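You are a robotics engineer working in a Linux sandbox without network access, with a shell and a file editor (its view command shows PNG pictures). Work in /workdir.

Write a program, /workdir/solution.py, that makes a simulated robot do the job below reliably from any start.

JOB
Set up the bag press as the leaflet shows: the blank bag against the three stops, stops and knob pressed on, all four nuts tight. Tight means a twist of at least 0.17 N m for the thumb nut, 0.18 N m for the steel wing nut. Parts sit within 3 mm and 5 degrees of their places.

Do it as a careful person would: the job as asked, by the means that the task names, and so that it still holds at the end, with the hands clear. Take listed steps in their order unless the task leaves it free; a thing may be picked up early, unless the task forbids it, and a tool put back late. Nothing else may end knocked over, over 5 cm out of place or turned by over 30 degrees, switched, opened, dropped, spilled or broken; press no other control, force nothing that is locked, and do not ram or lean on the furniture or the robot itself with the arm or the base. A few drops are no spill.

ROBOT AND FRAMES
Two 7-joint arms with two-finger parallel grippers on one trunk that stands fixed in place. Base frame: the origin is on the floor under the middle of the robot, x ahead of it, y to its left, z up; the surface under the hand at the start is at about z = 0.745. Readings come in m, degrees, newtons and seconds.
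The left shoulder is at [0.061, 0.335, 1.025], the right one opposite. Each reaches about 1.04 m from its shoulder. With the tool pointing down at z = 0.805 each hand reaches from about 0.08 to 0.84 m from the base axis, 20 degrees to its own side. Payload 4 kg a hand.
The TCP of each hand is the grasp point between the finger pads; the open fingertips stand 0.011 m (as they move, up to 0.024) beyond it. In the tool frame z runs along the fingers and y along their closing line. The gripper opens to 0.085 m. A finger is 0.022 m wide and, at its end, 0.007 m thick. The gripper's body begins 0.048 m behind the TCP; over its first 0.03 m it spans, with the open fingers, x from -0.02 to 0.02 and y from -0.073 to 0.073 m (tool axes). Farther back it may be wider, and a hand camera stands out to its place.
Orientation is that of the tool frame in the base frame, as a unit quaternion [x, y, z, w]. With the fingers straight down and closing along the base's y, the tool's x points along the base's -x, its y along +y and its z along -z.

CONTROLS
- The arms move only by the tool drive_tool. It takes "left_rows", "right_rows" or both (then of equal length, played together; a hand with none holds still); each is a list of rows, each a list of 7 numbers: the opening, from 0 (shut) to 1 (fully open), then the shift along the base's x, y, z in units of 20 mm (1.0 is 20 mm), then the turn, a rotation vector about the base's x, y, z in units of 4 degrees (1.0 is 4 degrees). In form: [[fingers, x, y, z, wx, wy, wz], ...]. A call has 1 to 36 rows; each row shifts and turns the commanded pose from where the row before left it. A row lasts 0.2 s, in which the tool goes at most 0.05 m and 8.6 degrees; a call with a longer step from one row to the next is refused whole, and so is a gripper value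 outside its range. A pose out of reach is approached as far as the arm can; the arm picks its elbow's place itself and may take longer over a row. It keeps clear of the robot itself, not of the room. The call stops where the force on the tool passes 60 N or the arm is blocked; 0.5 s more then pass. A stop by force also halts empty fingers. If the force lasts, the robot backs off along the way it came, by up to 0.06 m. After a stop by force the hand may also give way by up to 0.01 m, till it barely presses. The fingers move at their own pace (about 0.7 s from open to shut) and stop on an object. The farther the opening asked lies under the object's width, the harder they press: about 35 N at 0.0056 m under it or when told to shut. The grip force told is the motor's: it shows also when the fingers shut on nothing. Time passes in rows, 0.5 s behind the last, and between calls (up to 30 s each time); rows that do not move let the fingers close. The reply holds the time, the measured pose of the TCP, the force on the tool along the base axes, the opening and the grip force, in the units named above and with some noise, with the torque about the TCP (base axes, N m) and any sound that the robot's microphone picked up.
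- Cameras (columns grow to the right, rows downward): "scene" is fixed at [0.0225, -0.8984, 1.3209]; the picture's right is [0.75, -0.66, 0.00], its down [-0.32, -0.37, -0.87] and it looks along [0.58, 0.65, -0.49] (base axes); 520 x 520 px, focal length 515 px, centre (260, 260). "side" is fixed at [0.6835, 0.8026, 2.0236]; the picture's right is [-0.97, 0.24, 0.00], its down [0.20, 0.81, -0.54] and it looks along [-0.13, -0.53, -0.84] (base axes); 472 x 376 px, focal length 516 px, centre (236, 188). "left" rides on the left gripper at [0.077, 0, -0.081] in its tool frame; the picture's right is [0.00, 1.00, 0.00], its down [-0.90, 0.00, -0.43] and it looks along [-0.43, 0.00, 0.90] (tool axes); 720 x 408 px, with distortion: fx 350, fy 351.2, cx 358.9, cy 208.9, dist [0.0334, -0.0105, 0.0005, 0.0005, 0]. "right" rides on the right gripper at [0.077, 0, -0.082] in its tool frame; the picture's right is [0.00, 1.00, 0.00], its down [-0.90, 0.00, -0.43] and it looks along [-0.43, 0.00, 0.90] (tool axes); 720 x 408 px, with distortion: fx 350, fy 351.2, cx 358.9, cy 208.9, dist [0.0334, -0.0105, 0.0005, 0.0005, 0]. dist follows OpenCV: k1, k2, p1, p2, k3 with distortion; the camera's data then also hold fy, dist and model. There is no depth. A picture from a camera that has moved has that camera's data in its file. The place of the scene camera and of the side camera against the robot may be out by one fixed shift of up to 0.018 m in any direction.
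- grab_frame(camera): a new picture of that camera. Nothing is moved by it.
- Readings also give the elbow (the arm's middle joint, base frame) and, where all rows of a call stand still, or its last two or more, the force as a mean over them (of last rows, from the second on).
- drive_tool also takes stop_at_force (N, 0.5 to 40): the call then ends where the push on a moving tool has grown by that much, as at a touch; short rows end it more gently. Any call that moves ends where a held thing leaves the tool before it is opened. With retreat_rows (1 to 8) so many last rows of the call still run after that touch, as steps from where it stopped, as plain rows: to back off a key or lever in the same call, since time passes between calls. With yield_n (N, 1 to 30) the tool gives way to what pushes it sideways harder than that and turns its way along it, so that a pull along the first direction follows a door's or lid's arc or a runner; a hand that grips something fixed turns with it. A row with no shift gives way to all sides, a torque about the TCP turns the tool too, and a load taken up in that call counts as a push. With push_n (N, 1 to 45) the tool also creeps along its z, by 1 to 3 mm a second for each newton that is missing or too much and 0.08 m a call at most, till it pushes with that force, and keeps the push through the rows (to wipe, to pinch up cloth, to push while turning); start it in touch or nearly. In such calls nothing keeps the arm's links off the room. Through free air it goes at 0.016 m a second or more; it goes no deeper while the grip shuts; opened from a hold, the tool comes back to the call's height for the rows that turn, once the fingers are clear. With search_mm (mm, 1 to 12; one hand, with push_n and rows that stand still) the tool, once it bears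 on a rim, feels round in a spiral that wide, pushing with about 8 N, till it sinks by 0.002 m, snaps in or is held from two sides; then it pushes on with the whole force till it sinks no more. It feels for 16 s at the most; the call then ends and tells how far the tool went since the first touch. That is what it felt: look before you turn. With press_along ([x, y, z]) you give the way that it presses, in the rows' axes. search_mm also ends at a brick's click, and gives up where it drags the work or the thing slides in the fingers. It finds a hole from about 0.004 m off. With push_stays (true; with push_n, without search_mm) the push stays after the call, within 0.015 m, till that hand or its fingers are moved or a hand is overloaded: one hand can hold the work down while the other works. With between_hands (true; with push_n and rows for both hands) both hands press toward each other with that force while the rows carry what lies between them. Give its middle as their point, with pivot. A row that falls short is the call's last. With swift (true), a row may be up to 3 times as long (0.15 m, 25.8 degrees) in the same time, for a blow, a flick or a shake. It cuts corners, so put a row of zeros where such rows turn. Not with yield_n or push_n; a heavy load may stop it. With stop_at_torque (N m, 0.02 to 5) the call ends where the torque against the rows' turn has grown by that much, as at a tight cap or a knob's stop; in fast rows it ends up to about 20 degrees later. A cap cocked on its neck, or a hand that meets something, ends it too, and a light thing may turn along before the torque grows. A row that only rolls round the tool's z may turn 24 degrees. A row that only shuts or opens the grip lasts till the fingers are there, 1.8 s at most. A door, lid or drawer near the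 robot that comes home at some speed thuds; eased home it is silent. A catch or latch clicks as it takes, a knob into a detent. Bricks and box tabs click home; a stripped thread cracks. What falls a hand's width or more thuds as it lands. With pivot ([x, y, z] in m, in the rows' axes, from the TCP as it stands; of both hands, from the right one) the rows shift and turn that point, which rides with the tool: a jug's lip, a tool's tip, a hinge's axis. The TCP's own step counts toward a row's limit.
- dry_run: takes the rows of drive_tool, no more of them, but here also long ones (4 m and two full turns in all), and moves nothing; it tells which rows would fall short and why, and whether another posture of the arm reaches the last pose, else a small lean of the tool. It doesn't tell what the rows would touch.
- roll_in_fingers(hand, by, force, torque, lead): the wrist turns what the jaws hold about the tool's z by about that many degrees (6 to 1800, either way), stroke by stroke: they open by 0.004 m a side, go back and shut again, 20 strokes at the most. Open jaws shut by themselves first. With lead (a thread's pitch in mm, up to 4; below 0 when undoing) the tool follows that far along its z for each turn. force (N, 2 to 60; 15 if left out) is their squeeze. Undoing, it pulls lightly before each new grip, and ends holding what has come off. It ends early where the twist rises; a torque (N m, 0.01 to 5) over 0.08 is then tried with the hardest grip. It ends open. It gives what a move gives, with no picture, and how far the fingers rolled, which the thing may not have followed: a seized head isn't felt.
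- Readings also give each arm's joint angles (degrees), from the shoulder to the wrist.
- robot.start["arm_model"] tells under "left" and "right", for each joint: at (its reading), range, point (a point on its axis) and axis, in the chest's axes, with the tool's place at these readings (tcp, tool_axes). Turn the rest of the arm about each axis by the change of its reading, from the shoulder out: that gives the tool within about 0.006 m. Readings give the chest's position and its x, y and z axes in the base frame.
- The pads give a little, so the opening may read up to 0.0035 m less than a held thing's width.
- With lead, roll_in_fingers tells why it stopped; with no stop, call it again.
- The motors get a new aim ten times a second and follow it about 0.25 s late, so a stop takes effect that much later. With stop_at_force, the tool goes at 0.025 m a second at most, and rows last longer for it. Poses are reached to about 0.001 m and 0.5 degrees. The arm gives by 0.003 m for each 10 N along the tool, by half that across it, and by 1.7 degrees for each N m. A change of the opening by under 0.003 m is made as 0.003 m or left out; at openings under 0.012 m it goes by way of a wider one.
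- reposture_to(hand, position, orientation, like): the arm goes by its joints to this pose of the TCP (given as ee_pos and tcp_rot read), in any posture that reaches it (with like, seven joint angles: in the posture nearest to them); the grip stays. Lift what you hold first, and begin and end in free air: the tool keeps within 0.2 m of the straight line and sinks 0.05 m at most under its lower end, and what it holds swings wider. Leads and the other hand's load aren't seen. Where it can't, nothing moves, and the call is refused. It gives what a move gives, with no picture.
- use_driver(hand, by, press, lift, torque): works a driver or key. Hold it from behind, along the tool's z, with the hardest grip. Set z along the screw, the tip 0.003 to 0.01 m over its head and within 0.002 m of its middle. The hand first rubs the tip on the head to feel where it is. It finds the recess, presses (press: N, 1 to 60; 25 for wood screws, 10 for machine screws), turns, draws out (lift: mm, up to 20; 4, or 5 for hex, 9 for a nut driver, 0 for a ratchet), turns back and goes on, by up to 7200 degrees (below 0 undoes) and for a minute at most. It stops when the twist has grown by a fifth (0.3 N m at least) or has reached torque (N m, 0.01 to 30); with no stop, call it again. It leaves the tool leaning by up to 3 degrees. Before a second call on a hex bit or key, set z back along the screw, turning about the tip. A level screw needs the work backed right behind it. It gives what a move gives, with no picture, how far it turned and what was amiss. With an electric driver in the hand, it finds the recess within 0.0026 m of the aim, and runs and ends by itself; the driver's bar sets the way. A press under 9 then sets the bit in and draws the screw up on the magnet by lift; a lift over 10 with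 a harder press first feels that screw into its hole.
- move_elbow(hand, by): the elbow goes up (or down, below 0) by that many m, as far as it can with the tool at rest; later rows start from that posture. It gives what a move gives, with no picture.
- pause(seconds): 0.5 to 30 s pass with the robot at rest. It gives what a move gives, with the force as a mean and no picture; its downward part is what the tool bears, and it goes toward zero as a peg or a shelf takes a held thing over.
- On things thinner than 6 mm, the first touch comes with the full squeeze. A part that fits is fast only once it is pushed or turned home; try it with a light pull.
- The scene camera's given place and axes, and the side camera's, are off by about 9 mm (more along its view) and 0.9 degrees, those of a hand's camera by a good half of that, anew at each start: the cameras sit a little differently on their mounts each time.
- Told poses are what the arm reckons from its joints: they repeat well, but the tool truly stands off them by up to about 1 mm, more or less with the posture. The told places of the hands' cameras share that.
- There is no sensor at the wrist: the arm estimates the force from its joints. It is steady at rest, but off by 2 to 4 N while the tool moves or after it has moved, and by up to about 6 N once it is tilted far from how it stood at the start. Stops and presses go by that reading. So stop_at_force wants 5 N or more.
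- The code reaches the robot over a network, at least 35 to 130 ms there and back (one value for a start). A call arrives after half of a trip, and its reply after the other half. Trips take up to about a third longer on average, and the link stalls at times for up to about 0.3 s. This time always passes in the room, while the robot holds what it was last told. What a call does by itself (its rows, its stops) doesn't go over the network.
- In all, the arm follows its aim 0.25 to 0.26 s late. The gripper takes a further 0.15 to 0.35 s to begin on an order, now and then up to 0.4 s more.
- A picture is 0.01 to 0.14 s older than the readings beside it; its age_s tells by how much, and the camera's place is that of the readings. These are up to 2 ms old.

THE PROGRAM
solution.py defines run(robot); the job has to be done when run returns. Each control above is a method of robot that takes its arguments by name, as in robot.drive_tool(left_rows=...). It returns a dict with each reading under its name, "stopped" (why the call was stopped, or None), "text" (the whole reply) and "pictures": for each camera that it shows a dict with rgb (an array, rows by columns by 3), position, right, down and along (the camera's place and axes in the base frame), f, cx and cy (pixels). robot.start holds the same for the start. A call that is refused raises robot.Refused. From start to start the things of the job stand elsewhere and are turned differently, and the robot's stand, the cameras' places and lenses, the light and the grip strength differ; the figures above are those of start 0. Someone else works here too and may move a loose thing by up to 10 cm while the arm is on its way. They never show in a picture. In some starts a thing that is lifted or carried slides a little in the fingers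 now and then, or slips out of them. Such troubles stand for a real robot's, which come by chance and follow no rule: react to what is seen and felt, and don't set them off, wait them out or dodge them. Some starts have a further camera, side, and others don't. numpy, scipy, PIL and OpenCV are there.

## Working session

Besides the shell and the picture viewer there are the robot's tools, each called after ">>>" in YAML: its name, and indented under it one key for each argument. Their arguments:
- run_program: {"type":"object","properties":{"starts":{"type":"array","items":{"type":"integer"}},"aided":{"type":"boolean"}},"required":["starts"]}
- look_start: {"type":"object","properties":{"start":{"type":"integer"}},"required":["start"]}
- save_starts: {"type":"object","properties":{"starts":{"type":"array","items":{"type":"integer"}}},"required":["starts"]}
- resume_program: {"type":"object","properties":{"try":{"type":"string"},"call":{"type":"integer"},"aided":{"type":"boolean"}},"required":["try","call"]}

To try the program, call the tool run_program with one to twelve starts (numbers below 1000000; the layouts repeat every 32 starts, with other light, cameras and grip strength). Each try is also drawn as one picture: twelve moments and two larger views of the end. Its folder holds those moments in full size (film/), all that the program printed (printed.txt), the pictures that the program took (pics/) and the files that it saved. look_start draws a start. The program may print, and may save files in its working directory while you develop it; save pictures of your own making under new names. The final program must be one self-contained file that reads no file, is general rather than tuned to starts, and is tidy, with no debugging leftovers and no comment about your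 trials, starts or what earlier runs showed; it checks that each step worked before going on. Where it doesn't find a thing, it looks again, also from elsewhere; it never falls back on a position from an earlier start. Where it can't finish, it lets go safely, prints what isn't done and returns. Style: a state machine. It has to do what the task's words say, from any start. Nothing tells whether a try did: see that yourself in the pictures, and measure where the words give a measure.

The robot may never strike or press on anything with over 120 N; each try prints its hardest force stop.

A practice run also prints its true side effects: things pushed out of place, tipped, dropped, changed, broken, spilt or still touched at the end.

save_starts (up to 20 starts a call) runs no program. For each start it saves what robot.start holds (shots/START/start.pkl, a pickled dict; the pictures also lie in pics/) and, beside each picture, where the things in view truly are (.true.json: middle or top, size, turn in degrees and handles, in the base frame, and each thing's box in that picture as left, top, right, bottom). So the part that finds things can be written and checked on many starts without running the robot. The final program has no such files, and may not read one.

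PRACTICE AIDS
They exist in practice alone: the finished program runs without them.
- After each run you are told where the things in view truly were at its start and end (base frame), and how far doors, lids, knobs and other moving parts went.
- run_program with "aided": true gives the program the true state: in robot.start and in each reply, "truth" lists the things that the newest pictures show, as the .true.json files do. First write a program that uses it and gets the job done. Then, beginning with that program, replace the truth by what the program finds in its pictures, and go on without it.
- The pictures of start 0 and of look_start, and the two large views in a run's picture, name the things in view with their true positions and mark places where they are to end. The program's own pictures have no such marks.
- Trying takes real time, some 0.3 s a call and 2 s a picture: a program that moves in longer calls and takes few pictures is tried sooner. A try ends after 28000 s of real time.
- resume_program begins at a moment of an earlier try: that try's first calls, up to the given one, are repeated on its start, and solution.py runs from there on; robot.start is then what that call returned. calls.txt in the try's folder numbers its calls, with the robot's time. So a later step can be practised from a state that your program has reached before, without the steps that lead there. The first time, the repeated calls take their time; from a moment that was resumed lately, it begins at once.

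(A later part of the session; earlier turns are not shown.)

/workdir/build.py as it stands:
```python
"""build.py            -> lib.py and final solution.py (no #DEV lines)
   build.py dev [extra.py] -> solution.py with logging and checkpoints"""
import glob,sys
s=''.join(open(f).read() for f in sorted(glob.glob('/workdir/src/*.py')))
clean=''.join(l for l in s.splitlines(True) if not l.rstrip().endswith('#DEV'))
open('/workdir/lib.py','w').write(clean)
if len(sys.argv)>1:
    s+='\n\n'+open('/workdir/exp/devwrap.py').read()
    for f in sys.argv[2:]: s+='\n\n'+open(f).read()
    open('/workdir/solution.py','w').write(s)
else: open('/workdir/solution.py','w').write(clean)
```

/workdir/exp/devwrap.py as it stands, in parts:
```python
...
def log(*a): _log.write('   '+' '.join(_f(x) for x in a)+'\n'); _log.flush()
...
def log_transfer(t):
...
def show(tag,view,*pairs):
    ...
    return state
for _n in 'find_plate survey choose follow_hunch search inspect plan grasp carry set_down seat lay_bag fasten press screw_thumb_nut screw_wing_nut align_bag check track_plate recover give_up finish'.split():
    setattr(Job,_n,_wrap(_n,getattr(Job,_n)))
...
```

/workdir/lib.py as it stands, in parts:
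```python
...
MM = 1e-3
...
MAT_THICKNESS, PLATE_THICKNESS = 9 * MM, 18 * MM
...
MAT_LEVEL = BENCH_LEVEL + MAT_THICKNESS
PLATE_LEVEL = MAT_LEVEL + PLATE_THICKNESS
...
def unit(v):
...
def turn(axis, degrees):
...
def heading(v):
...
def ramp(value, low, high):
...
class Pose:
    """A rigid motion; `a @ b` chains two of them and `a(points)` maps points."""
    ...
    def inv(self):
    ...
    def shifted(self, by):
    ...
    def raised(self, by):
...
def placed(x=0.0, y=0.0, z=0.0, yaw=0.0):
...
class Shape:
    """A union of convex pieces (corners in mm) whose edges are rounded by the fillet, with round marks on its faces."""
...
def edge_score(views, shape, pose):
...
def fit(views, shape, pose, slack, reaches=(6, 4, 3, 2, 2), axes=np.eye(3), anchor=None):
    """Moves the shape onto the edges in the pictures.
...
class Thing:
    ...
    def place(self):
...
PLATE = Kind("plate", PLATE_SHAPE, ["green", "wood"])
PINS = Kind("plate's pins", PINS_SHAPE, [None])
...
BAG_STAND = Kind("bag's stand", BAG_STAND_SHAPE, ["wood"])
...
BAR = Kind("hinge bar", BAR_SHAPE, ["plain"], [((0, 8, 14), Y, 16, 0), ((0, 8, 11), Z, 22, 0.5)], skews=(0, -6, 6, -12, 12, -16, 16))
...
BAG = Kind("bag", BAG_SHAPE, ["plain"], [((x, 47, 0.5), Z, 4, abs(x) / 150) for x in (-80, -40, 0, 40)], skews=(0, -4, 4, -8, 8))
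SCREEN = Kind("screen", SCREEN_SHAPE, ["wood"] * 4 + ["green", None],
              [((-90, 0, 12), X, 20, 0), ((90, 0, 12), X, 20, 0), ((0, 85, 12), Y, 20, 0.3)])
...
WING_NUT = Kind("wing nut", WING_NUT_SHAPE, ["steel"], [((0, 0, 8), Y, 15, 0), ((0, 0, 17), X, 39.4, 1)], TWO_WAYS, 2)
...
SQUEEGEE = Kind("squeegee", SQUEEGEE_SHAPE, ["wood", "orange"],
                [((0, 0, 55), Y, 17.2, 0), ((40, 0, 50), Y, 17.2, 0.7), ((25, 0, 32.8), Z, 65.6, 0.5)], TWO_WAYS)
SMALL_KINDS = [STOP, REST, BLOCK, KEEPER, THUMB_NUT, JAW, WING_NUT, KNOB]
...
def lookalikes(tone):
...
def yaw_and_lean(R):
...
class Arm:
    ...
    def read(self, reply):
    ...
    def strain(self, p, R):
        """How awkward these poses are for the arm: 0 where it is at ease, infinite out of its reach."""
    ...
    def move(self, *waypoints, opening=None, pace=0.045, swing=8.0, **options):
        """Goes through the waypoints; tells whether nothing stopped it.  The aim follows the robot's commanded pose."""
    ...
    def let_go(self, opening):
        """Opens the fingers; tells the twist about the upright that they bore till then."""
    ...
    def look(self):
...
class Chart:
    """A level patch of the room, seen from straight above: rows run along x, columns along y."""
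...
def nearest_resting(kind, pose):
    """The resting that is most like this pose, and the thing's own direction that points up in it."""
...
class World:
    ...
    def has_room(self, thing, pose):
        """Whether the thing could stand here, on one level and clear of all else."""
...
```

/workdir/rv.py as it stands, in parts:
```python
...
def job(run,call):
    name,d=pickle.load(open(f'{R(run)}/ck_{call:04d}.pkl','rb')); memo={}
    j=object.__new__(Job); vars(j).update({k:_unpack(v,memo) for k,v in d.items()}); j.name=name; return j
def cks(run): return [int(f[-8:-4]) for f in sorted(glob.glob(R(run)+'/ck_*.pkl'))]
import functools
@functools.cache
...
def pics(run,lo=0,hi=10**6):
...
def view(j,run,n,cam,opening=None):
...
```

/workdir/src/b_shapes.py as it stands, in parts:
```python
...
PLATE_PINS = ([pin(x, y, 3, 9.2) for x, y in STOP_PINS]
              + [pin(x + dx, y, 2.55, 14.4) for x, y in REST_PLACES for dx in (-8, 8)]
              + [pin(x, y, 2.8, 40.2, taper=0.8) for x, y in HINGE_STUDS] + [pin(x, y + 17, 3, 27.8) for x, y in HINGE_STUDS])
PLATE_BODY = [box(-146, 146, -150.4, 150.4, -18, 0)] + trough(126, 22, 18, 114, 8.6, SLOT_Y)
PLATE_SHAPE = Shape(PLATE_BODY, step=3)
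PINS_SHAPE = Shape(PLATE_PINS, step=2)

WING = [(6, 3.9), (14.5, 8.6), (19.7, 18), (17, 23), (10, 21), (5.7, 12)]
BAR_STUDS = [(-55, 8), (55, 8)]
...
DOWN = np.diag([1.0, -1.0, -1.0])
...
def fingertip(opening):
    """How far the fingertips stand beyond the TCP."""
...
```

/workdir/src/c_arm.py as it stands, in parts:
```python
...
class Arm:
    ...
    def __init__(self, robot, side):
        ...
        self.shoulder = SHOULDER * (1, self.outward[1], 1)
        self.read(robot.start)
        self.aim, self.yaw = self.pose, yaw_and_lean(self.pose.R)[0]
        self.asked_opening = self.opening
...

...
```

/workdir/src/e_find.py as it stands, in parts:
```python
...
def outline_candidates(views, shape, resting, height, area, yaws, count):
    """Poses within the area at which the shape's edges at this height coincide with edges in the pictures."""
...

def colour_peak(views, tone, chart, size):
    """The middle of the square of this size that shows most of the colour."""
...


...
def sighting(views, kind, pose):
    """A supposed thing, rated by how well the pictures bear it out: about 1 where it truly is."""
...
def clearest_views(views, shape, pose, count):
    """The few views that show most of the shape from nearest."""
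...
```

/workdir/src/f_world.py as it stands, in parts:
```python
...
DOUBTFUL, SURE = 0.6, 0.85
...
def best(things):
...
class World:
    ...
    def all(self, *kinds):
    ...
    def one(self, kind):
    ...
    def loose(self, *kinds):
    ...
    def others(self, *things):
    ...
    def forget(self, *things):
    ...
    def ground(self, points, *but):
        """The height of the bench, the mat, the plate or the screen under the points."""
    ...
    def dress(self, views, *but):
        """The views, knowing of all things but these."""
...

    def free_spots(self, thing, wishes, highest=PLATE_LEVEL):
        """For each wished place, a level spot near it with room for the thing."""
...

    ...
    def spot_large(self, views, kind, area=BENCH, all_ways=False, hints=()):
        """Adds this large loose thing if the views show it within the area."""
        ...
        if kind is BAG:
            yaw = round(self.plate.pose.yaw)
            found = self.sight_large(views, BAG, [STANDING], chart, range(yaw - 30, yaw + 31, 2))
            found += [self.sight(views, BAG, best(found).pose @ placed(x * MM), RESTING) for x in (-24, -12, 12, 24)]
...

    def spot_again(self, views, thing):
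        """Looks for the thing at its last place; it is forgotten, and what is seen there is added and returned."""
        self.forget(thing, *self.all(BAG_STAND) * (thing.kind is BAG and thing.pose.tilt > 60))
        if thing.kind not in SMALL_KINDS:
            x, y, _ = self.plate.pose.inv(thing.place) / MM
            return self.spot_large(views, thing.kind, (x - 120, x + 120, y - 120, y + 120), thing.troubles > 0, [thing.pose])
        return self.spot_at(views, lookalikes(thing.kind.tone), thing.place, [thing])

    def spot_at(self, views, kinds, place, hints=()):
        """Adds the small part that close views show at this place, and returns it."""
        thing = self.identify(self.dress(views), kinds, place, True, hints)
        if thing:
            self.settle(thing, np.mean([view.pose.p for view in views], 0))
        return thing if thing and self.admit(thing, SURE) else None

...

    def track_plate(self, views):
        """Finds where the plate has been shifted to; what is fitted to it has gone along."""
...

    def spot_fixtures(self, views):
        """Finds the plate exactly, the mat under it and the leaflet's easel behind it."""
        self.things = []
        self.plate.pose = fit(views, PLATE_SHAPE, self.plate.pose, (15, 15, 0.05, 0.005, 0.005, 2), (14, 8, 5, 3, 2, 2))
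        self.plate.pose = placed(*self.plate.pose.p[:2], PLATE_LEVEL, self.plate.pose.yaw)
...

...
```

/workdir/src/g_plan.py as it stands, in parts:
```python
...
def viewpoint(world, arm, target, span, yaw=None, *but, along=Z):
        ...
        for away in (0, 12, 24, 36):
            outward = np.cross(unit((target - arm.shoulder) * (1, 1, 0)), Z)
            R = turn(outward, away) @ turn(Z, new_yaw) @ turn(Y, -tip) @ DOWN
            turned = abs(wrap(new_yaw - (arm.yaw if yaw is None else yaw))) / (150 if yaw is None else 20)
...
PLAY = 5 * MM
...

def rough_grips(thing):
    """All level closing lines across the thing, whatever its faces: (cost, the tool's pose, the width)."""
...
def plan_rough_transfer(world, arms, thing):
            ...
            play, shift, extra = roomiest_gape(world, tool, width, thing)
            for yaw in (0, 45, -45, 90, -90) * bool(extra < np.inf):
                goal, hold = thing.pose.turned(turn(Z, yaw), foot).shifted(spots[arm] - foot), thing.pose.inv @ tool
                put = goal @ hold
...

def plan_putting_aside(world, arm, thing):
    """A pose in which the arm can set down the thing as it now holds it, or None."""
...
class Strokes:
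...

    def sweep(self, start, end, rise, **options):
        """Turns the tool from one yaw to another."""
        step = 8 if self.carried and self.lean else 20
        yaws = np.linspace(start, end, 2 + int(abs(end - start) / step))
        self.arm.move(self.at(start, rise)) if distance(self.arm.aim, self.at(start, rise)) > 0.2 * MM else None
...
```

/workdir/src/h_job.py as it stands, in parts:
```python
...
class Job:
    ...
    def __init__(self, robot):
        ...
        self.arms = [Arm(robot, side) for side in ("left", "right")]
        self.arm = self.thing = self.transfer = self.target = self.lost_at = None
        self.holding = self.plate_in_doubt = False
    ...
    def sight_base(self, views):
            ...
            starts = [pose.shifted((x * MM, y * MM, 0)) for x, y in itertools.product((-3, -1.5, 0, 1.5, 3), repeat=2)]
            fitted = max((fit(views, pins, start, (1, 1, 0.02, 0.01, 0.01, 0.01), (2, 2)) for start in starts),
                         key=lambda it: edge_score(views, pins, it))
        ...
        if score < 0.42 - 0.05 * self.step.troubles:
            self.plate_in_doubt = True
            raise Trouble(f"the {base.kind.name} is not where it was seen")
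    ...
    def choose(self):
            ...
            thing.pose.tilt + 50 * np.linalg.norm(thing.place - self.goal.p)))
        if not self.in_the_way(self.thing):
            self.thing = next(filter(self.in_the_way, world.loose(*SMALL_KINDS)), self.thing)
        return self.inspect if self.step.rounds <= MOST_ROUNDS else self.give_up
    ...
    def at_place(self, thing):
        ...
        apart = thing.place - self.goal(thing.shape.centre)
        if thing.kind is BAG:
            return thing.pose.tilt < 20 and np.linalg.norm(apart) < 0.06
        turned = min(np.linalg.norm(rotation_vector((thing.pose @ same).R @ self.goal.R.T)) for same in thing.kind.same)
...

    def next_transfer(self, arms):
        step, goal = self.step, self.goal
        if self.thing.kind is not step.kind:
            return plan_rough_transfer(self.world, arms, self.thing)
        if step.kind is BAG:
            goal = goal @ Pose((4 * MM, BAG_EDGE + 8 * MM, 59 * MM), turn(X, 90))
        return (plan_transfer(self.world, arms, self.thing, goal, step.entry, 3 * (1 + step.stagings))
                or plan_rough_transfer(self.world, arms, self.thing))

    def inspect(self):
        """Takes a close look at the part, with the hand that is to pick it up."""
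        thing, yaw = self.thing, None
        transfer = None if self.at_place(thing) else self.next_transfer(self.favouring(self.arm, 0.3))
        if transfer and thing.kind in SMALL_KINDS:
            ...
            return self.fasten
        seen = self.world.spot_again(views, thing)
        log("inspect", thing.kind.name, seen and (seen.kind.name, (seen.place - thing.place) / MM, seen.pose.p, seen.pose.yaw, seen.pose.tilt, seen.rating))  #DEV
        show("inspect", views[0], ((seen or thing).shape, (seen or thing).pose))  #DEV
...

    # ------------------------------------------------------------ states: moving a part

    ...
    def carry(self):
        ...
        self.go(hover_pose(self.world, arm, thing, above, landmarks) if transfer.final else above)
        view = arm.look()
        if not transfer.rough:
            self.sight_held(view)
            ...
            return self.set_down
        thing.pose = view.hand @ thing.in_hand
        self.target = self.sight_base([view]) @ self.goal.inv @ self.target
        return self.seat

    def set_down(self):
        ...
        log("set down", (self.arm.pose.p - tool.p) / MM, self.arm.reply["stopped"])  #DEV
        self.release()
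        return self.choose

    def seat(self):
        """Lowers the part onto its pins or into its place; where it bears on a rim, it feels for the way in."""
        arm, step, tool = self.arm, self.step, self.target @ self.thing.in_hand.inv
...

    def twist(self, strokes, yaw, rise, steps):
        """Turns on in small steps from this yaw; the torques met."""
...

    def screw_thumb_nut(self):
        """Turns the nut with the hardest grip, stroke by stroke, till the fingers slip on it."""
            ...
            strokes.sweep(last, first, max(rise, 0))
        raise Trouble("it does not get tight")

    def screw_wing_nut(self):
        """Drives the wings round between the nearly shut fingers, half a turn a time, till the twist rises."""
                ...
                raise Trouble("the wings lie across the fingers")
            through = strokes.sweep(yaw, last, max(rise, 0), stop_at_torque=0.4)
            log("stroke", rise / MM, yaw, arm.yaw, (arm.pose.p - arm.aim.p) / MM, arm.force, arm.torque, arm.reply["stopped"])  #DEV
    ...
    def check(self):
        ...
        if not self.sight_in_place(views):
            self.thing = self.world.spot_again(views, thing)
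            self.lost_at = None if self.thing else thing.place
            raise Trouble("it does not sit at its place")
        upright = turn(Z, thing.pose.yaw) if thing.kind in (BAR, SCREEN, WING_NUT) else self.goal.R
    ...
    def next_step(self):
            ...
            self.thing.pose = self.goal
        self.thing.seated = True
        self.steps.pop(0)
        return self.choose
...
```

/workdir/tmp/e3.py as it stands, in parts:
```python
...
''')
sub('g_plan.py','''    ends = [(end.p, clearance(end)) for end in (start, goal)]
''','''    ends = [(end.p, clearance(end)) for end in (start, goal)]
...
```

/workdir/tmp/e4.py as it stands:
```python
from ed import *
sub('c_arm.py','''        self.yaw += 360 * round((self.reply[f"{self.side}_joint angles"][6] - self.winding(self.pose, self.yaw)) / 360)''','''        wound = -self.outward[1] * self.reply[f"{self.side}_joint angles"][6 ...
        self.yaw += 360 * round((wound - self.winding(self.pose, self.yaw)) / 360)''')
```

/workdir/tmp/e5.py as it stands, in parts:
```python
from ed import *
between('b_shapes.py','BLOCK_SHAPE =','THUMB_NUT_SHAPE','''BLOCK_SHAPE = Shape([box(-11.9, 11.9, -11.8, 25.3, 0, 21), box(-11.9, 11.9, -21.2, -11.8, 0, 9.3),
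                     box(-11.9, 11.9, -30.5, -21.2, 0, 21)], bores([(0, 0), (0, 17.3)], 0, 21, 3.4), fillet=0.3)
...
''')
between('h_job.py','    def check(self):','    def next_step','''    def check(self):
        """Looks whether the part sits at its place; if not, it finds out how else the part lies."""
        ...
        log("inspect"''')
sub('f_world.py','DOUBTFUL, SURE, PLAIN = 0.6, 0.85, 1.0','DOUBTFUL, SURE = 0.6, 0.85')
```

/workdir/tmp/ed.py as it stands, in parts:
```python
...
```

View /workdir/tmp/a.png

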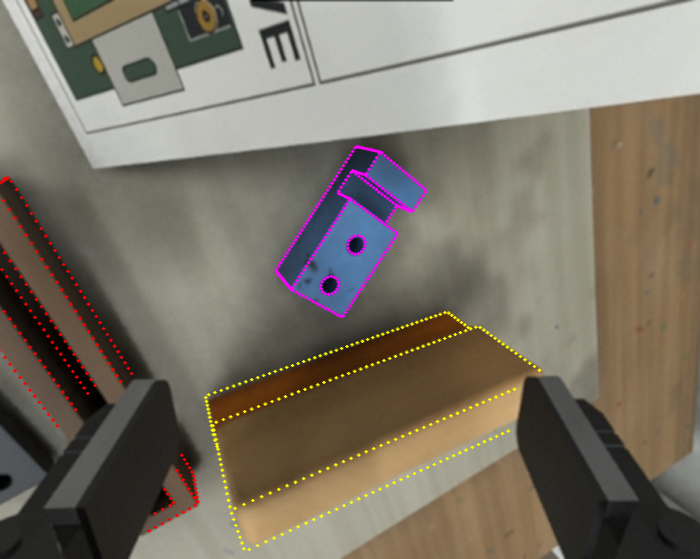

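```bash
cd /workdir; cat > tmp/s1.py <<'EOF'
import re,glob,sys,collections
D=collections.defaultdict(list)
for r in sys.argv[1:]:
  for f in sorted(glob.glob(f'/workdir/runs/{r}_*/log.txt')):
    L=open(f).read().split('\n')
    for i,l in enumerate(L):
        m=re.match(r'carry (.*?) #',l)
        if m:
            seg=[]
            for x in L[i+1:i+30]:
                if re.match(r'[a-z]',x) and not x.startswith('seat'): break
                seg.append(x.strip())
            b=[x for x in seg if x.startswith('base')]; p=[x for x in seg if x.startswith('pins')]; s=[x for x in seg if x.startswith('seat [')]
            if b: D[m[1]].append(f"{float(b[0].split()[-1]):.2f}/{float(p[0].split()[-1]) if p else -1:.2f}:{len(s)}".replace('0.','.'))
for k,v in D.items(): print(k,' '.join(v))
EOF
python3 tmp/s1.py 027 028 029
```

```text
stop .72/.83:1 .41/.70:1 .68/.73:2 .73/.59:3 .77/.72:1 .74/.61:1 .69/.66:3 .75/.66:3 .71/.76:1 .56/.63:1 .66/.66:1 .72/.62:2 .71/.62:2 .59/.71:1 .83/.70:1 .86/.78:1
rest .79/.70:1 .75/.74:1 .74/.73:3 .49/.58:1 .84/.62:1 .72/.70:1 .62/.46:1 .66/.56:1 .82/.67:1 .53/.56:1 .52/.25:5 .37/.20:0 .33/.09:3 .22/.05:0 .56/.56:1 .77/.80:1 .70/.72:1 .68/.75:1 .76/.56:1 .70/.80:1 .62/.54:1 .59/.62:1
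hinge block .83/.54:3 .82/.46:3 .48/.66:2 .74/.45:3 .54/.64:2 .67/.69:1 .84/.49:1 .53/.61:1 .70/.66:1 .73/.58:1 .77/.52:2 .66/.68:2 .63/.67:1 .75/.67:2 .48/.56:1
hinge bar .67/-1.00:4 .43/.62:3 .85/.65:4 .59/.71:1 .66/.58:2 .75/.66:2
keeper .86/.61:1 .55/.70:1
thumb nut .56/.53:3 .65/.76:1
screen .10/.00:0 .00/.00:0 .67/.00:2 .61/.00:2 .00/.00:0 .09/.00:0 .66/.00:3 .00/.00:0 .00/.00:0 .00/.00:0 .00/.00:0 .00/.00:0
jaw .79/.79:1 .78/.83:1 .70/.77:1 .66/.57:2 .38/.70:2
wing nut .81/.66:2 .26/.74:1
```

```bash
cd /workdir/tmp; cat > e1.py <<'EOF'
from ed import *
# plate fit
sub('e_find.py','def colour_peak(','''def slid_onto_edges(views, shape, pose, reach):
    """The pose, slid along its own x and y to where the shape's edges are best borne out; parallel edges mislead a plain fit."""
    for axis in pose.R.T[:2]:
        pose = max((pose.shifted(by * axis) for by in np.arange(-reach, reach + MM, 1.5 * MM)), key=lambda it: edge_score(views, shape, it))
    return pose


def colour_peak(''')
between('f_world.py','    def track_plate','    def spot_fixtures','''    def plate_near(self, views, pose):
        """A sighting of the plate within a few centimetres of this pose."""
        near = clearest_views(views, PLATE_SHAPE, pose, 6)
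        pose = fit(near, PLATE_SHAPE, pose, (15, 15, 0.05, 0.005, 0.005, 2), (14, 8, 5, 3))
        pose = slid_onto_edges(near, WHOLE_PLATE_SHAPE, pose, 0.027)
        pose = fit(views, WHOLE_PLATE_SHAPE, pose, (2, 2, 0.05, 0.005, 0.005, 0.5), (3, 2, 2))
        return sighting(near, PLATE, placed(*pose.p[:2], PLATE_LEVEL, pose.yaw))

    def track_plate(self, views):
        """Finds where the plate has been shifted to; what is fitted to it has gone along."""
        riders = [self.plate] + self.all(PINS) + [thing for thing in self.things if thing.seated]
        yaw, middle = round(self.plate.pose.yaw), self.plate.pose.p[:2]
        found = [self.plate_near(self.dress(views, *self.all(PINS)), self.plate.pose)]
        if found[0].rating < SURE:
            views = self.dress(views, *riders)
            chart = Chart(middle - 0.12, middle + 0.12, MAT_LEVEL, 3 * MM)
            found += [self.plate_near(views, pose) for pose in
                      outline_candidates(views, PLATE_SHAPE, placed(z=PLATE_THICKNESS), PLATE_THICKNESS, chart, range(yaw - 20, yaw + 21, 2), 3)]
        seen = best(found)
        log("plate", (seen.pose.p - self.plate.pose.p) / MM, seen.pose.yaw - self.plate.pose.yaw, [it.rating for it in found])  #DEV
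        if seen.rating > DOUBTFUL:
            motion = seen.pose @ self.plate.pose.inv
            for thing in riders:
                thing.pose = motion @ thing.pose

''')
between('f_world.py','        self.plate.pose = fit(views, PLATE_SHAPE, self.plate.pose, (15','        yaw = round(self.plate.pose.yaw)\n        mat','''        self.plate.pose = self.plate_near(views, self.plate.pose).pose
''')
sub('b_shapes.py','PINS_SHAPE = Shape(PLATE_PINS, step=2)\n','PINS_SHAPE = Shape(PLATE_PINS, step=2)\nWHOLE_PLATE_SHAPE = Shape(PLATE_BODY + PLATE_PINS, step=3)\n')
# base sighting
between('h_job.py','            fitted = max((fit(views, pins, start','            self.plate_in_doubt = True','''            pose = max((fit(views, pins, start, (1, 1, 0.02, 0.01, 0.01, 0.01), (2, 2)) for start in starts),
                       key=lambda it: edge_score(views, pins, it))
            score = edge_score(views, pins, pose)
            log("pins", ((pose @ self.step.spot).p - self.goal.p) / MM, score)  #DEV
            show("pins", views[0], (pins, pose))  #DEV
        if score < 0.38 - 0.04 * self.step.troubles:
''')
# identity of things persists
between('f_world.py','    def spot_again','    def spot_at','''    def spot_again(self, views, thing):
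        """Looks for the thing at its last place; tells whether it is there, else it is forgotten."""
        self.forget(thing, *self.all(BAG_STAND) * (thing.kind is BAG and thing.pose.tilt > 60))
        if thing.kind in SMALL_KINDS:
            seen = self.spot_at(views, lookalikes(thing.kind.tone), thing.place, [thing])
        else:
            x, y, _ = self.plate.pose.inv(thing.place) / MM
            seen = self.spot_large(views, thing.kind, (x - 120, x + 120, y - 120, y + 120), thing.troubles > 0, [thing.pose])
        if seen and seen.kind is thing.kind:
            thing.pose, thing.rating = seen.pose, seen.rating
            self.things = self.others(seen) + [thing]
        return thing in self.things

''')
between('h_job.py','        seen = self.world.spot_again(views, thing)\n','    # ------------------------------------------------------------ states: moving a part','''        place, line = thing.place, thing.telling_line
        there = self.world.spot_again(views, thing)
        log("inspect", thing.kind.name, there and ((thing.place - place) / MM, thing.pose.p, thing.pose.yaw, thing.pose.tilt, thing.rating))  #DEV
        show("inspect", views[0], (thing.shape, thing.pose))  #DEV
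        if not there:
            self.lost_at = place
            raise Trouble("it is not where it was seen")
        if self.at_place(thing):
            return self.fasten
        return self.plan if np.linalg.norm(thing.place - place) < 0.03 and abs(thing.telling_line @ line) > 0.8 else self.choose

    def plan(self):
        """Plans the part's next transfer; if no hand gets at it, its nearest neighbour is to be moved first."""
        thing = self.thing
        self.transfer = self.next_transfer(self.favouring(self.arm, 2))
        if not self.transfer:
            self.obstacle = self.world.nearest_obstacle(thing)
            raise Trouble(f"no hand can take the {thing.kind.name}")
        log_transfer(self.transfer)  #DEV
        self.use(self.transfer.arm)
        return self.sight_bar if thing.kind is SCREEN and self.transfer.final else self.grasp

    def sight_bar(self):
        """The screen will hide the bar from the hand that carries it, so that hand looks at the bar first."""
        transfer, bar = self.transfer, self.world.one(BAR)
        views = self.look_at(bar.place, 0.2, yaw_and_lean((transfer.goal @ transfer.hold).R)[0])
        transfer.goal = self.sight_base(views) @ self.goal.inv @ transfer.goal
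        return self.grasp

''')
sub('h_job.py','''            self.thing = self.world.spot_again(views, thing)
            self.lost_at = None if self.thing else thing.place
''','''            self.lost_at = None if self.world.spot_again(views, thing) else thing.place
''')
sub('h_job.py','self.arm = self.thing = self.transfer = self.target = self.lost_at = None','self.arm = self.thing = self.obstacle = self.transfer = self.target = self.lost_at = None')
sub('h_job.py','''        if not self.in_the_way(self.thing):
            self.thing = next(''','''        if self.obstacle in world.things:
            self.thing = self.obstacle
        elif not self.in_the_way(self.thing):
            self.thing = next(''')
sub('h_job.py','''        self.release()
        return self.choose

    def seat''','''        self.release()
        self.obstacle = None
        return self.choose

    def seat''')
sub('h_job.py','''        self.thing.seated = True
''','''        self.thing.seated, self.obstacle = True, None
''')
sub('f_world.py','    def free_spots(','''    def nearest_obstacle(self, thing):
        """The loose part that crowds this one most, or None."""
        def room(other):
            points = other.pose(other.shape.points)
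            apart = np.linalg.norm(points[:, :2] - thing.place[:2], axis=1) - (points[:, 2] - thing.place[2])
            return apart.min() + 0.03 * other.troubles

        return min((other for other in self.loose(SQUEEGEE, BAR, *SMALL_KINDS) if other is not thing and room(other) < 0.08),
                   key=room, default=None)

    def free_spots(''')
between('h_job.py','        if thing.kind is BAG:\n            self.go(above)','        view = arm.look()\n        if not transfer.rough','''        blind = thing.kind in (BAG, SCREEN) or not transfer.final
        base = self.world.one(step.base)
        self.go(above if blind else hover_pose(self.world, arm, thing, above, base.pose((step.pins or base.shape).points)))
        self.check_hold()
        if thing.kind is BAG:
            return self.lay_bag
''')
sub('h_job.py','''        thing.pose = view.hand @ thing.in_hand
        self.target = self.sight_base([view]) @ self.goal.inv @ self.target
''','''        thing.pose = view.hand @ thing.in_hand
        if not blind:
            self.target = self.sight_base([view]) @ self.goal.inv @ self.target
''')
sub('h_job.py','''        if step.kind is BAG:
            goal = goal @''','''        if step.kind is WING_NUT and abs(self.thing.pose.R[2, 1]) > 0.6:
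            return plan_righting(self.world, arms, self.thing) or plan_rough_transfer(self.world, arms, self.thing)
        if step.kind is BAG:
            goal = goal @''')
sub('g_plan.py','''            for yaw in (0, 45, -45, 90, -90) * bool(extra < np.inf):
''','''            yaws = (0, 45, -45, 90, -90) if np.linalg.norm(spots[arm] - foot) > 0.04 else (60, -60, 120, -120)
            for yaw in yaws * bool(extra < np.inf):
''')
sub('g_plan.py','def plan_putting_aside(','''def plan_righting(world, arms, nut):
    """For a wing nut that lies flat: a transfer by its wing tips that stands it up, or nearly so; or None.

    The wing tips lie so low that the fingers have to brush the ground with their corners.
    """
    tips = nut.pose(np.array([(-19.7, 0, 18), (19.7, 0, 18)]) * MM)
    width, floor = np.linalg.norm((tips[1] - tips[0])[:2]), world.ground(tips).max()
    across = unit((tips[1] - tips[0]) * (1, 1, 0)) * np.sign(nut.pose.R[2, 1])
    ahead = np.cross(Z, across) * np.sign(np.cross(Z, across) @ nut.pose.R[:, 2])
    options = []
    for arm, bias in arms.items():
        spots = world.free_spots(nut, [nut.place, arm.shoulder * 0.75 + 0.45 * X], MAT_LEVEL)
        for lean, short, spot, yaw in itertools.product(range(0, 50, 5), (0, 7, 14), spots, range(-150, 181, 30)):
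            R = turn(Z, heading(ahead)) @ turn(Y, lean) @ DOWN
            corner = np.r_[tips.mean(0)[:2], floor + 4.3 * MM] + 6.35 * MM * ramp(lean, 30, 0) * ahead
            tool, swing = Pose(corner - R @ (6.35 * MM, 0, fingertip(width) - 4.65 * MM), R), nut.pose.tilt - short
            if swing - lean < 66:
                goal = Pose(R=turn(Z, yaw) @ turn(np.cross(ahead, Z), swing) @ nut.pose.R)
                goal = goal.shifted(spot - goal(nut.shape.corners)[:, 2].min() * Z)
                put = goal @ nut.pose.inv @ tool
                options.append((bias + (lean / 30) ** 2 + (short / 12) ** 2 + ((swing - lean) / 55) ** 4 + abs(yaw) / 180
                                + np.linalg.norm(spot - nut.place) / 0.3 + arm.strain(tool.p, tool.R) + arm.strain(put.p, put.R),
                                arm, tool, goal))
    for cost, arm, tool, goal in sorted((option for option in options if option[0] < np.inf), key=lambda option: option[0])[:300]:
        (play, shift, extra), hold = roomiest_gape(world, tool.raised(3.5 * MM), width, nut), nut.pose.inv @ tool
        if extra < np.inf and roomiest_gape(world, goal @ hold, width, nut)[0] == PLAY:
            return Transfer(arm, nut.pose, goal, hold @ Pose(shift * Y), hold, width, width + 2 * play, width + 2 * PLAY, cost + extra, False)
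    return None


def plan_putting_aside(''')
sub('g_plan.py',''' * (1, 1, 0)) * np.sign(nut.pose.R[2, 1])
''',''' * (1, 1, 0))
''')
sub('g_plan.py','''    def sweep(self, start, end, rise, **options):
        """Turns the tool from one yaw to another."""
        step = 8 if self.carried and self.lean else 20
''','''    def sweep(self, start, end, rise, gently=False, **options):
        """Turns the tool from one yaw to another."""
        step = 8 if gently or self.carried and self.lean else 20
''')
between('h_job.py','    def twist(self','    def screw_thumb_nut','')
between('h_job.py','            through = strokes.sweep(yaw, last','        raise Trouble("it does not get tight")\n\n    def align_bag','''            through = strokes.sweep(yaw, last, max(rise, 0), rise < 2.3 * MM, stop_at_torque=0.4)
            log("stroke", rise / MM, yaw, arm.yaw, (arm.pose.p - arm.aim.p) / MM, arm.force, arm.torque, (arm.reply["stopped"] or "")[:60])  #DEV
            for _ in range(0 if through else 5):
                if arm.torque[2] < 0.42:
                    arm.move(strokes.at(arm.yaw - 3, max(rise, 0)))
                    log("   on", arm.torque[2], arm.opening)  #DEV
            rise -= max(yaw - arm.yaw - 35, 0) / 360 * THREAD_PITCH
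            wings, twist = arm.yaw + 35, arm.let_go(0.047)
            log("   twist", twist)  #DEV
            if twist > 0.26:
                arm.move(arm.aim.raised(0.04), pace=0.015)
                self.thing.pose = placed(*self.thing.pose.p, wings)
                return self.check
            strokes.sweep(arm.yaw, entry(), max(rise, 0))
            yaw = entry()
''')
EOF
python3 e1.py && cd .. && sed -i 's/inspect plan grasp/inspect plan sight_bar grasp/' exp/devwrap.py && python3 build.py && cat > tmp/q4.py <<'EOF'
from rv import *
import time,lib
lib.log=lambda *a:None
def lt(t):
    if not t: print(None); return
    a,b=t.start@t.take,t.goal@t.hold
    print(t.arm.side,'final' if t.final else 'ROUGH' if t.rough else 'STAGE',round(t.cost,1),'w',round(t.width/MM,1),'pick',a.p*1000,*yaw_and_lean(a.R),'put',b.p*1000,*yaw_and_lean(b.R),'tilt',t.goal.tilt)
if __name__=='__main__':
  run='029_start132'
  j=job(run,38); V=j.world.dress([view(j,run,*p,0.085) for p in pics(run,4,38)],*j.world.things); t=time.time()
  print(j.world.plate_near(V,j.world.plate.pose).pose.p*1000,time.time()-t)
  j=job(run,82); V=[view(j,run,*p,0.085) for p in pics(run,82,86)]; t=time.time(); j.world.track_plate(V); print(j.world.plate.pose.p*1000,time.time()-t)
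  j=job('029_start151',105); o=j.world.nearest_obstacle(j.thing); print(o.kind.name); arms={a:0 for a in j.arms}
  lt(plan_rough_transfer(j.world,arms,o)); j.world.forget(o); t=time.time(); lt(j.next_transfer(arms)); print(time.time()-t)
  for n in j.world.all(WING_NUT): t=time.time(); print(n.pose.R[2]); lt(plan_righting(j.world,arms,n)); print(time.time()-t)
  for run,c in (('029_start128',38),('029_start129',38),('029_start132',38),('029_start133',38),('029_start149',38)):
    j=job(run,cks(run)[0]); arms={a:0 for a in j.arms}
    for n in j.world.all(WING_NUT):
        if abs(n.pose.R[2,1])>.6: print(run,n.pose.R[2],n.place); lt(plan_righting(j.world,arms,n) or plan_rough_transfer(j.world,arms,n))
EOF
./py tmp/q4.py
```

```text
[445.77 -80.82 772.  ] 4.877345323562622
[446.91 -79.84 772.  ] 1.7339494228363037
squeegee
right ROUGH 4.9 w 47.9 pick [ 859.87 -477.03  795.53] 29.999999999999996 [ 22.5  -38.97   0.  ] put [ 643.75 -368.57  797.3 ] 29.999999999999996 [ 22.5  -38.97   0.  ] tilt 1.6019267362944516
right STAGE 4.0 w 24.0 pick [ 882.94 -440.14  783.56] -143.3510596412418 [ 20.89 -28.08   0.  ] put [ 660.54 -113.26  801.56] -59.99999999999999 [30.31 17.5  -0.  ] tilt 0.0
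1.3548409938812256
[-0.01  1.    0.01]
right STAGE 2.8 w 39.4 pick [ 537.13 -512.94  777.07] -91.79647637496232 [29.99 -0.94  0.  ] put [ 540.56 -470.29  778.52] -91.79647637496234 [-52.59   1.65   0.  ] tilt 7.000001429020906
0.4853403568267822
[ 0.01  1.   -0.03]
right STAGE 3.7 w 39.4 pick [ 579.83 -564.49  777.07] 41.12760351689095 [-19.73  22.6    0.  ] put [ 655.14 -404.63  777.83] 71.12760351689096 [ 52.   -17.78   0.  ] tilt 7.000058088296888
0.4368281364440918
029_start128 [ 0.02  0.85 -0.53] [ 0.56 -0.51  0.75]
right ROUGH 2.9 w 32.8 pick [ 552.34 -513.42  769.77] -90.00000000000001 [-0. -0.  0.] put [ 592.05 -271.47  780.49] -90.00000000000001 [-0. -0.  0.] tilt 122.21058790825857
029_start129 [-0.03  1.   -0.04] [ 0.49 -0.49  0.76]
right STAGE 3.3 w 39.4 pick [ 491.99 -477.11  776.69] 68.08463606205443 [-32.47  13.06   0.  ] put [ 460.8  -467.16  779.27] 68.08463606205444 [ 46.53 -18.72   0.  ] tilt 7.000263324833433
029_start132 [ 0.  1. -0.] [ 0.36 -0.4   0.76]
right ROUGH 2.8 w 20.5 pick [ 362.4  -409.43  782.41] -75.00000000000001 [14.49  3.88 -0.  ] put [ 436.75 -306.55  784.02] -75.00000000000001 [14.49  3.88 -0.  ] tilt 90.07498357538299
029_start132 [-0.02  1.   -0.  ] [ 0.37 -0.52  0.76]
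right STAGE 3.8 w 39.4 pick [ 364.74 -532.19  776.69] -112.63177918638624 [ 32.3  -13.47   0.  ] put [ 368.85 -487.83  779.86] -142.63177918638624 [-29.18  38.21   0.  ] tilt 7.000000248762702
029_start133 [-0.    1.   -0.02] [ 0.48 -0.4   0.76]
left STAGE 3.8 w 39.4 pick [ 467.94 -396.26  776.69] 131.9841991223559 [-26.02 -23.41   0.  ] put [ 464.94 -366.13  779.47] -108.01580087764412 [-46.95  15.27   0.  ] tilt 7.000000821250187
029_start133 [-0.01  1.   -0.01] [ 0.43 -0.53  0.76]
right STAGE 7.9 w 39.4 pick [ 422.62 -530.27  777.34] 154.77494231532643 [ -6.39 -13.57   0.  ] put [ 532.21 -308.22  778.68] 124.77494231532643 [50.77 35.26 -0.  ] tilt 14.000002216341159
```

```bash
cd /workdir/tmp; cat > e1.py <<'EOF'
from ed import *
sub('g_plan.py','def rough_grips(','''def plan_moving_aside(world, arms, thing):
    """A transfer that sets the thing down on a free spot, lying as it does now; or None."""
    kind, resting, transfers = thing.kind, nearest_resting(thing.kind, thing.pose)[0], []
    start_footing = footing(kind, kind.takes, thing.pose, thing.pose(thing.shape.corners)[:, 2].min(), 30)
    stand = footing(kind, kind.holds, resting, 0, 30)
    for arm, bias in arms.items():
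        start = End(world, arm, thing, kind.takes, thing.pose, start_footing + bias)
        spot = world.free_spots(thing, [arm.easy_spot], MAT_LEVEL)[0]
        transfers += [cheapest_transfer(start, End(world, arm, thing, kind.holds, way.shifted(spot), stand), 12)
                      for way in turns_of(kind, resting, 30) if world.has_room(thing, way.shifted(spot))]
    return min((dataclasses.replace(transfer, final=False) for transfer in transfers if transfer), key=lambda it: it.cost, default=None)


def rough_grips(''')
s=open('/workdir/src/g_plan.py').read().replace('arm.shoulder * 0.75 + 0.45 * X','arm.easy_spot'); open('/workdir/src/g_plan.py','w').write(s)
sub('c_arm.py','''        self.read(robot.start)
''','''        self.easy_spot = 0.75 * self.shoulder + 0.45 * X
        self.read(robot.start)
''')
between('h_job.py','    def next_transfer','    def inspect','''    def next_transfer(self, arms):
        world, thing, step, goal = self.world, self.thing, self.step, self.goal
        if step.kind is BAG:
            goal = goal @ Pose((4 * MM, BAG_EDGE + 8 * MM, 59 * MM), turn(X, 90))
        if thing.kind is not step.kind or thing is self.obstacle:
            transfer = plan_moving_aside(world, arms, thing)
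        elif thing.kind is WING_NUT and abs(thing.pose.R[2, 1]) > 0.6:
            transfer = plan_righting(world, arms, thing)
        else:
            transfer = plan_transfer(world, arms, thing, goal, step.entry, 3 * (1 + step.stagings))
        return transfer or plan_rough_transfer(world, arms, thing)

''')
EOF
python3 e1.py && cd .. && python3 build.py && python3 - <<'EOF'
s=open('rv.py').read()
s=s.replace("j.name=name; return j","j.name=name\n    for a in j.arms: a.easy_spot=0.75*a.shoulder+0.45*X\n    vars(j).setdefault('obstacle',None); return j")
open('rv.py','w').write(s)
EOF
cat > tmp/q5.py <<'EOF'
from q4 import *
j=job('029_start151',105); o=j.world.nearest_obstacle(j.thing); print(o.kind.name); arms={a:0 for a in j.arms}
t=time.time(); lt(plan_moving_aside(j.world,arms,o)); print(time.time()-t)
EOF
PYTHONPATH=tmp ./py tmp/q5.py;  echo '{"real":2600,"troubles":5,"only":["rest","hinge block","hinge bar","screen","jaw","wing nut","knob","squeegee"]}' > tmp/conf.json; python3 build.py dev
```

```text
Traceback (most recent call last):
  File "/workdir/tmp/q5.py", line 1, in <module>
    from q4 import *
  File "/workdir/tmp/q4.py", line 1, in <module>
    from rv import *
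  File "/workdir/rv.py", line 3, in <module>
    import lib; from lib import *
    ^^^^^^^^^^
  File "/workdir/lib.py", line 12, in <module>
    import cv2
ModuleNotFoundError: No module named 'cv2'
```

```bash
cd /workdir; cat py; ./py tmp/q5.py
```

```text
#!/bin/bash
rm -f /workdir/tmp/a.png
PYTHONPATH=$PYTHONPATH:/workdir:/workdir/src OMP_NUM_THREADS=1 OPENBLAS_NUM_THREADS=1 exec python3 "$@"
squeegee
right STAGE 1.5 w 17.2 pick [ 873.57 -483.26  822.97] -7.794360409468936 [ -2.52 -26.14   0.  ] put [ 659.18 -378.58  823.65] 29.999999999999996 [ 12.5  -21.65   0.  ] tilt 0.0
0.5869412422180176
```

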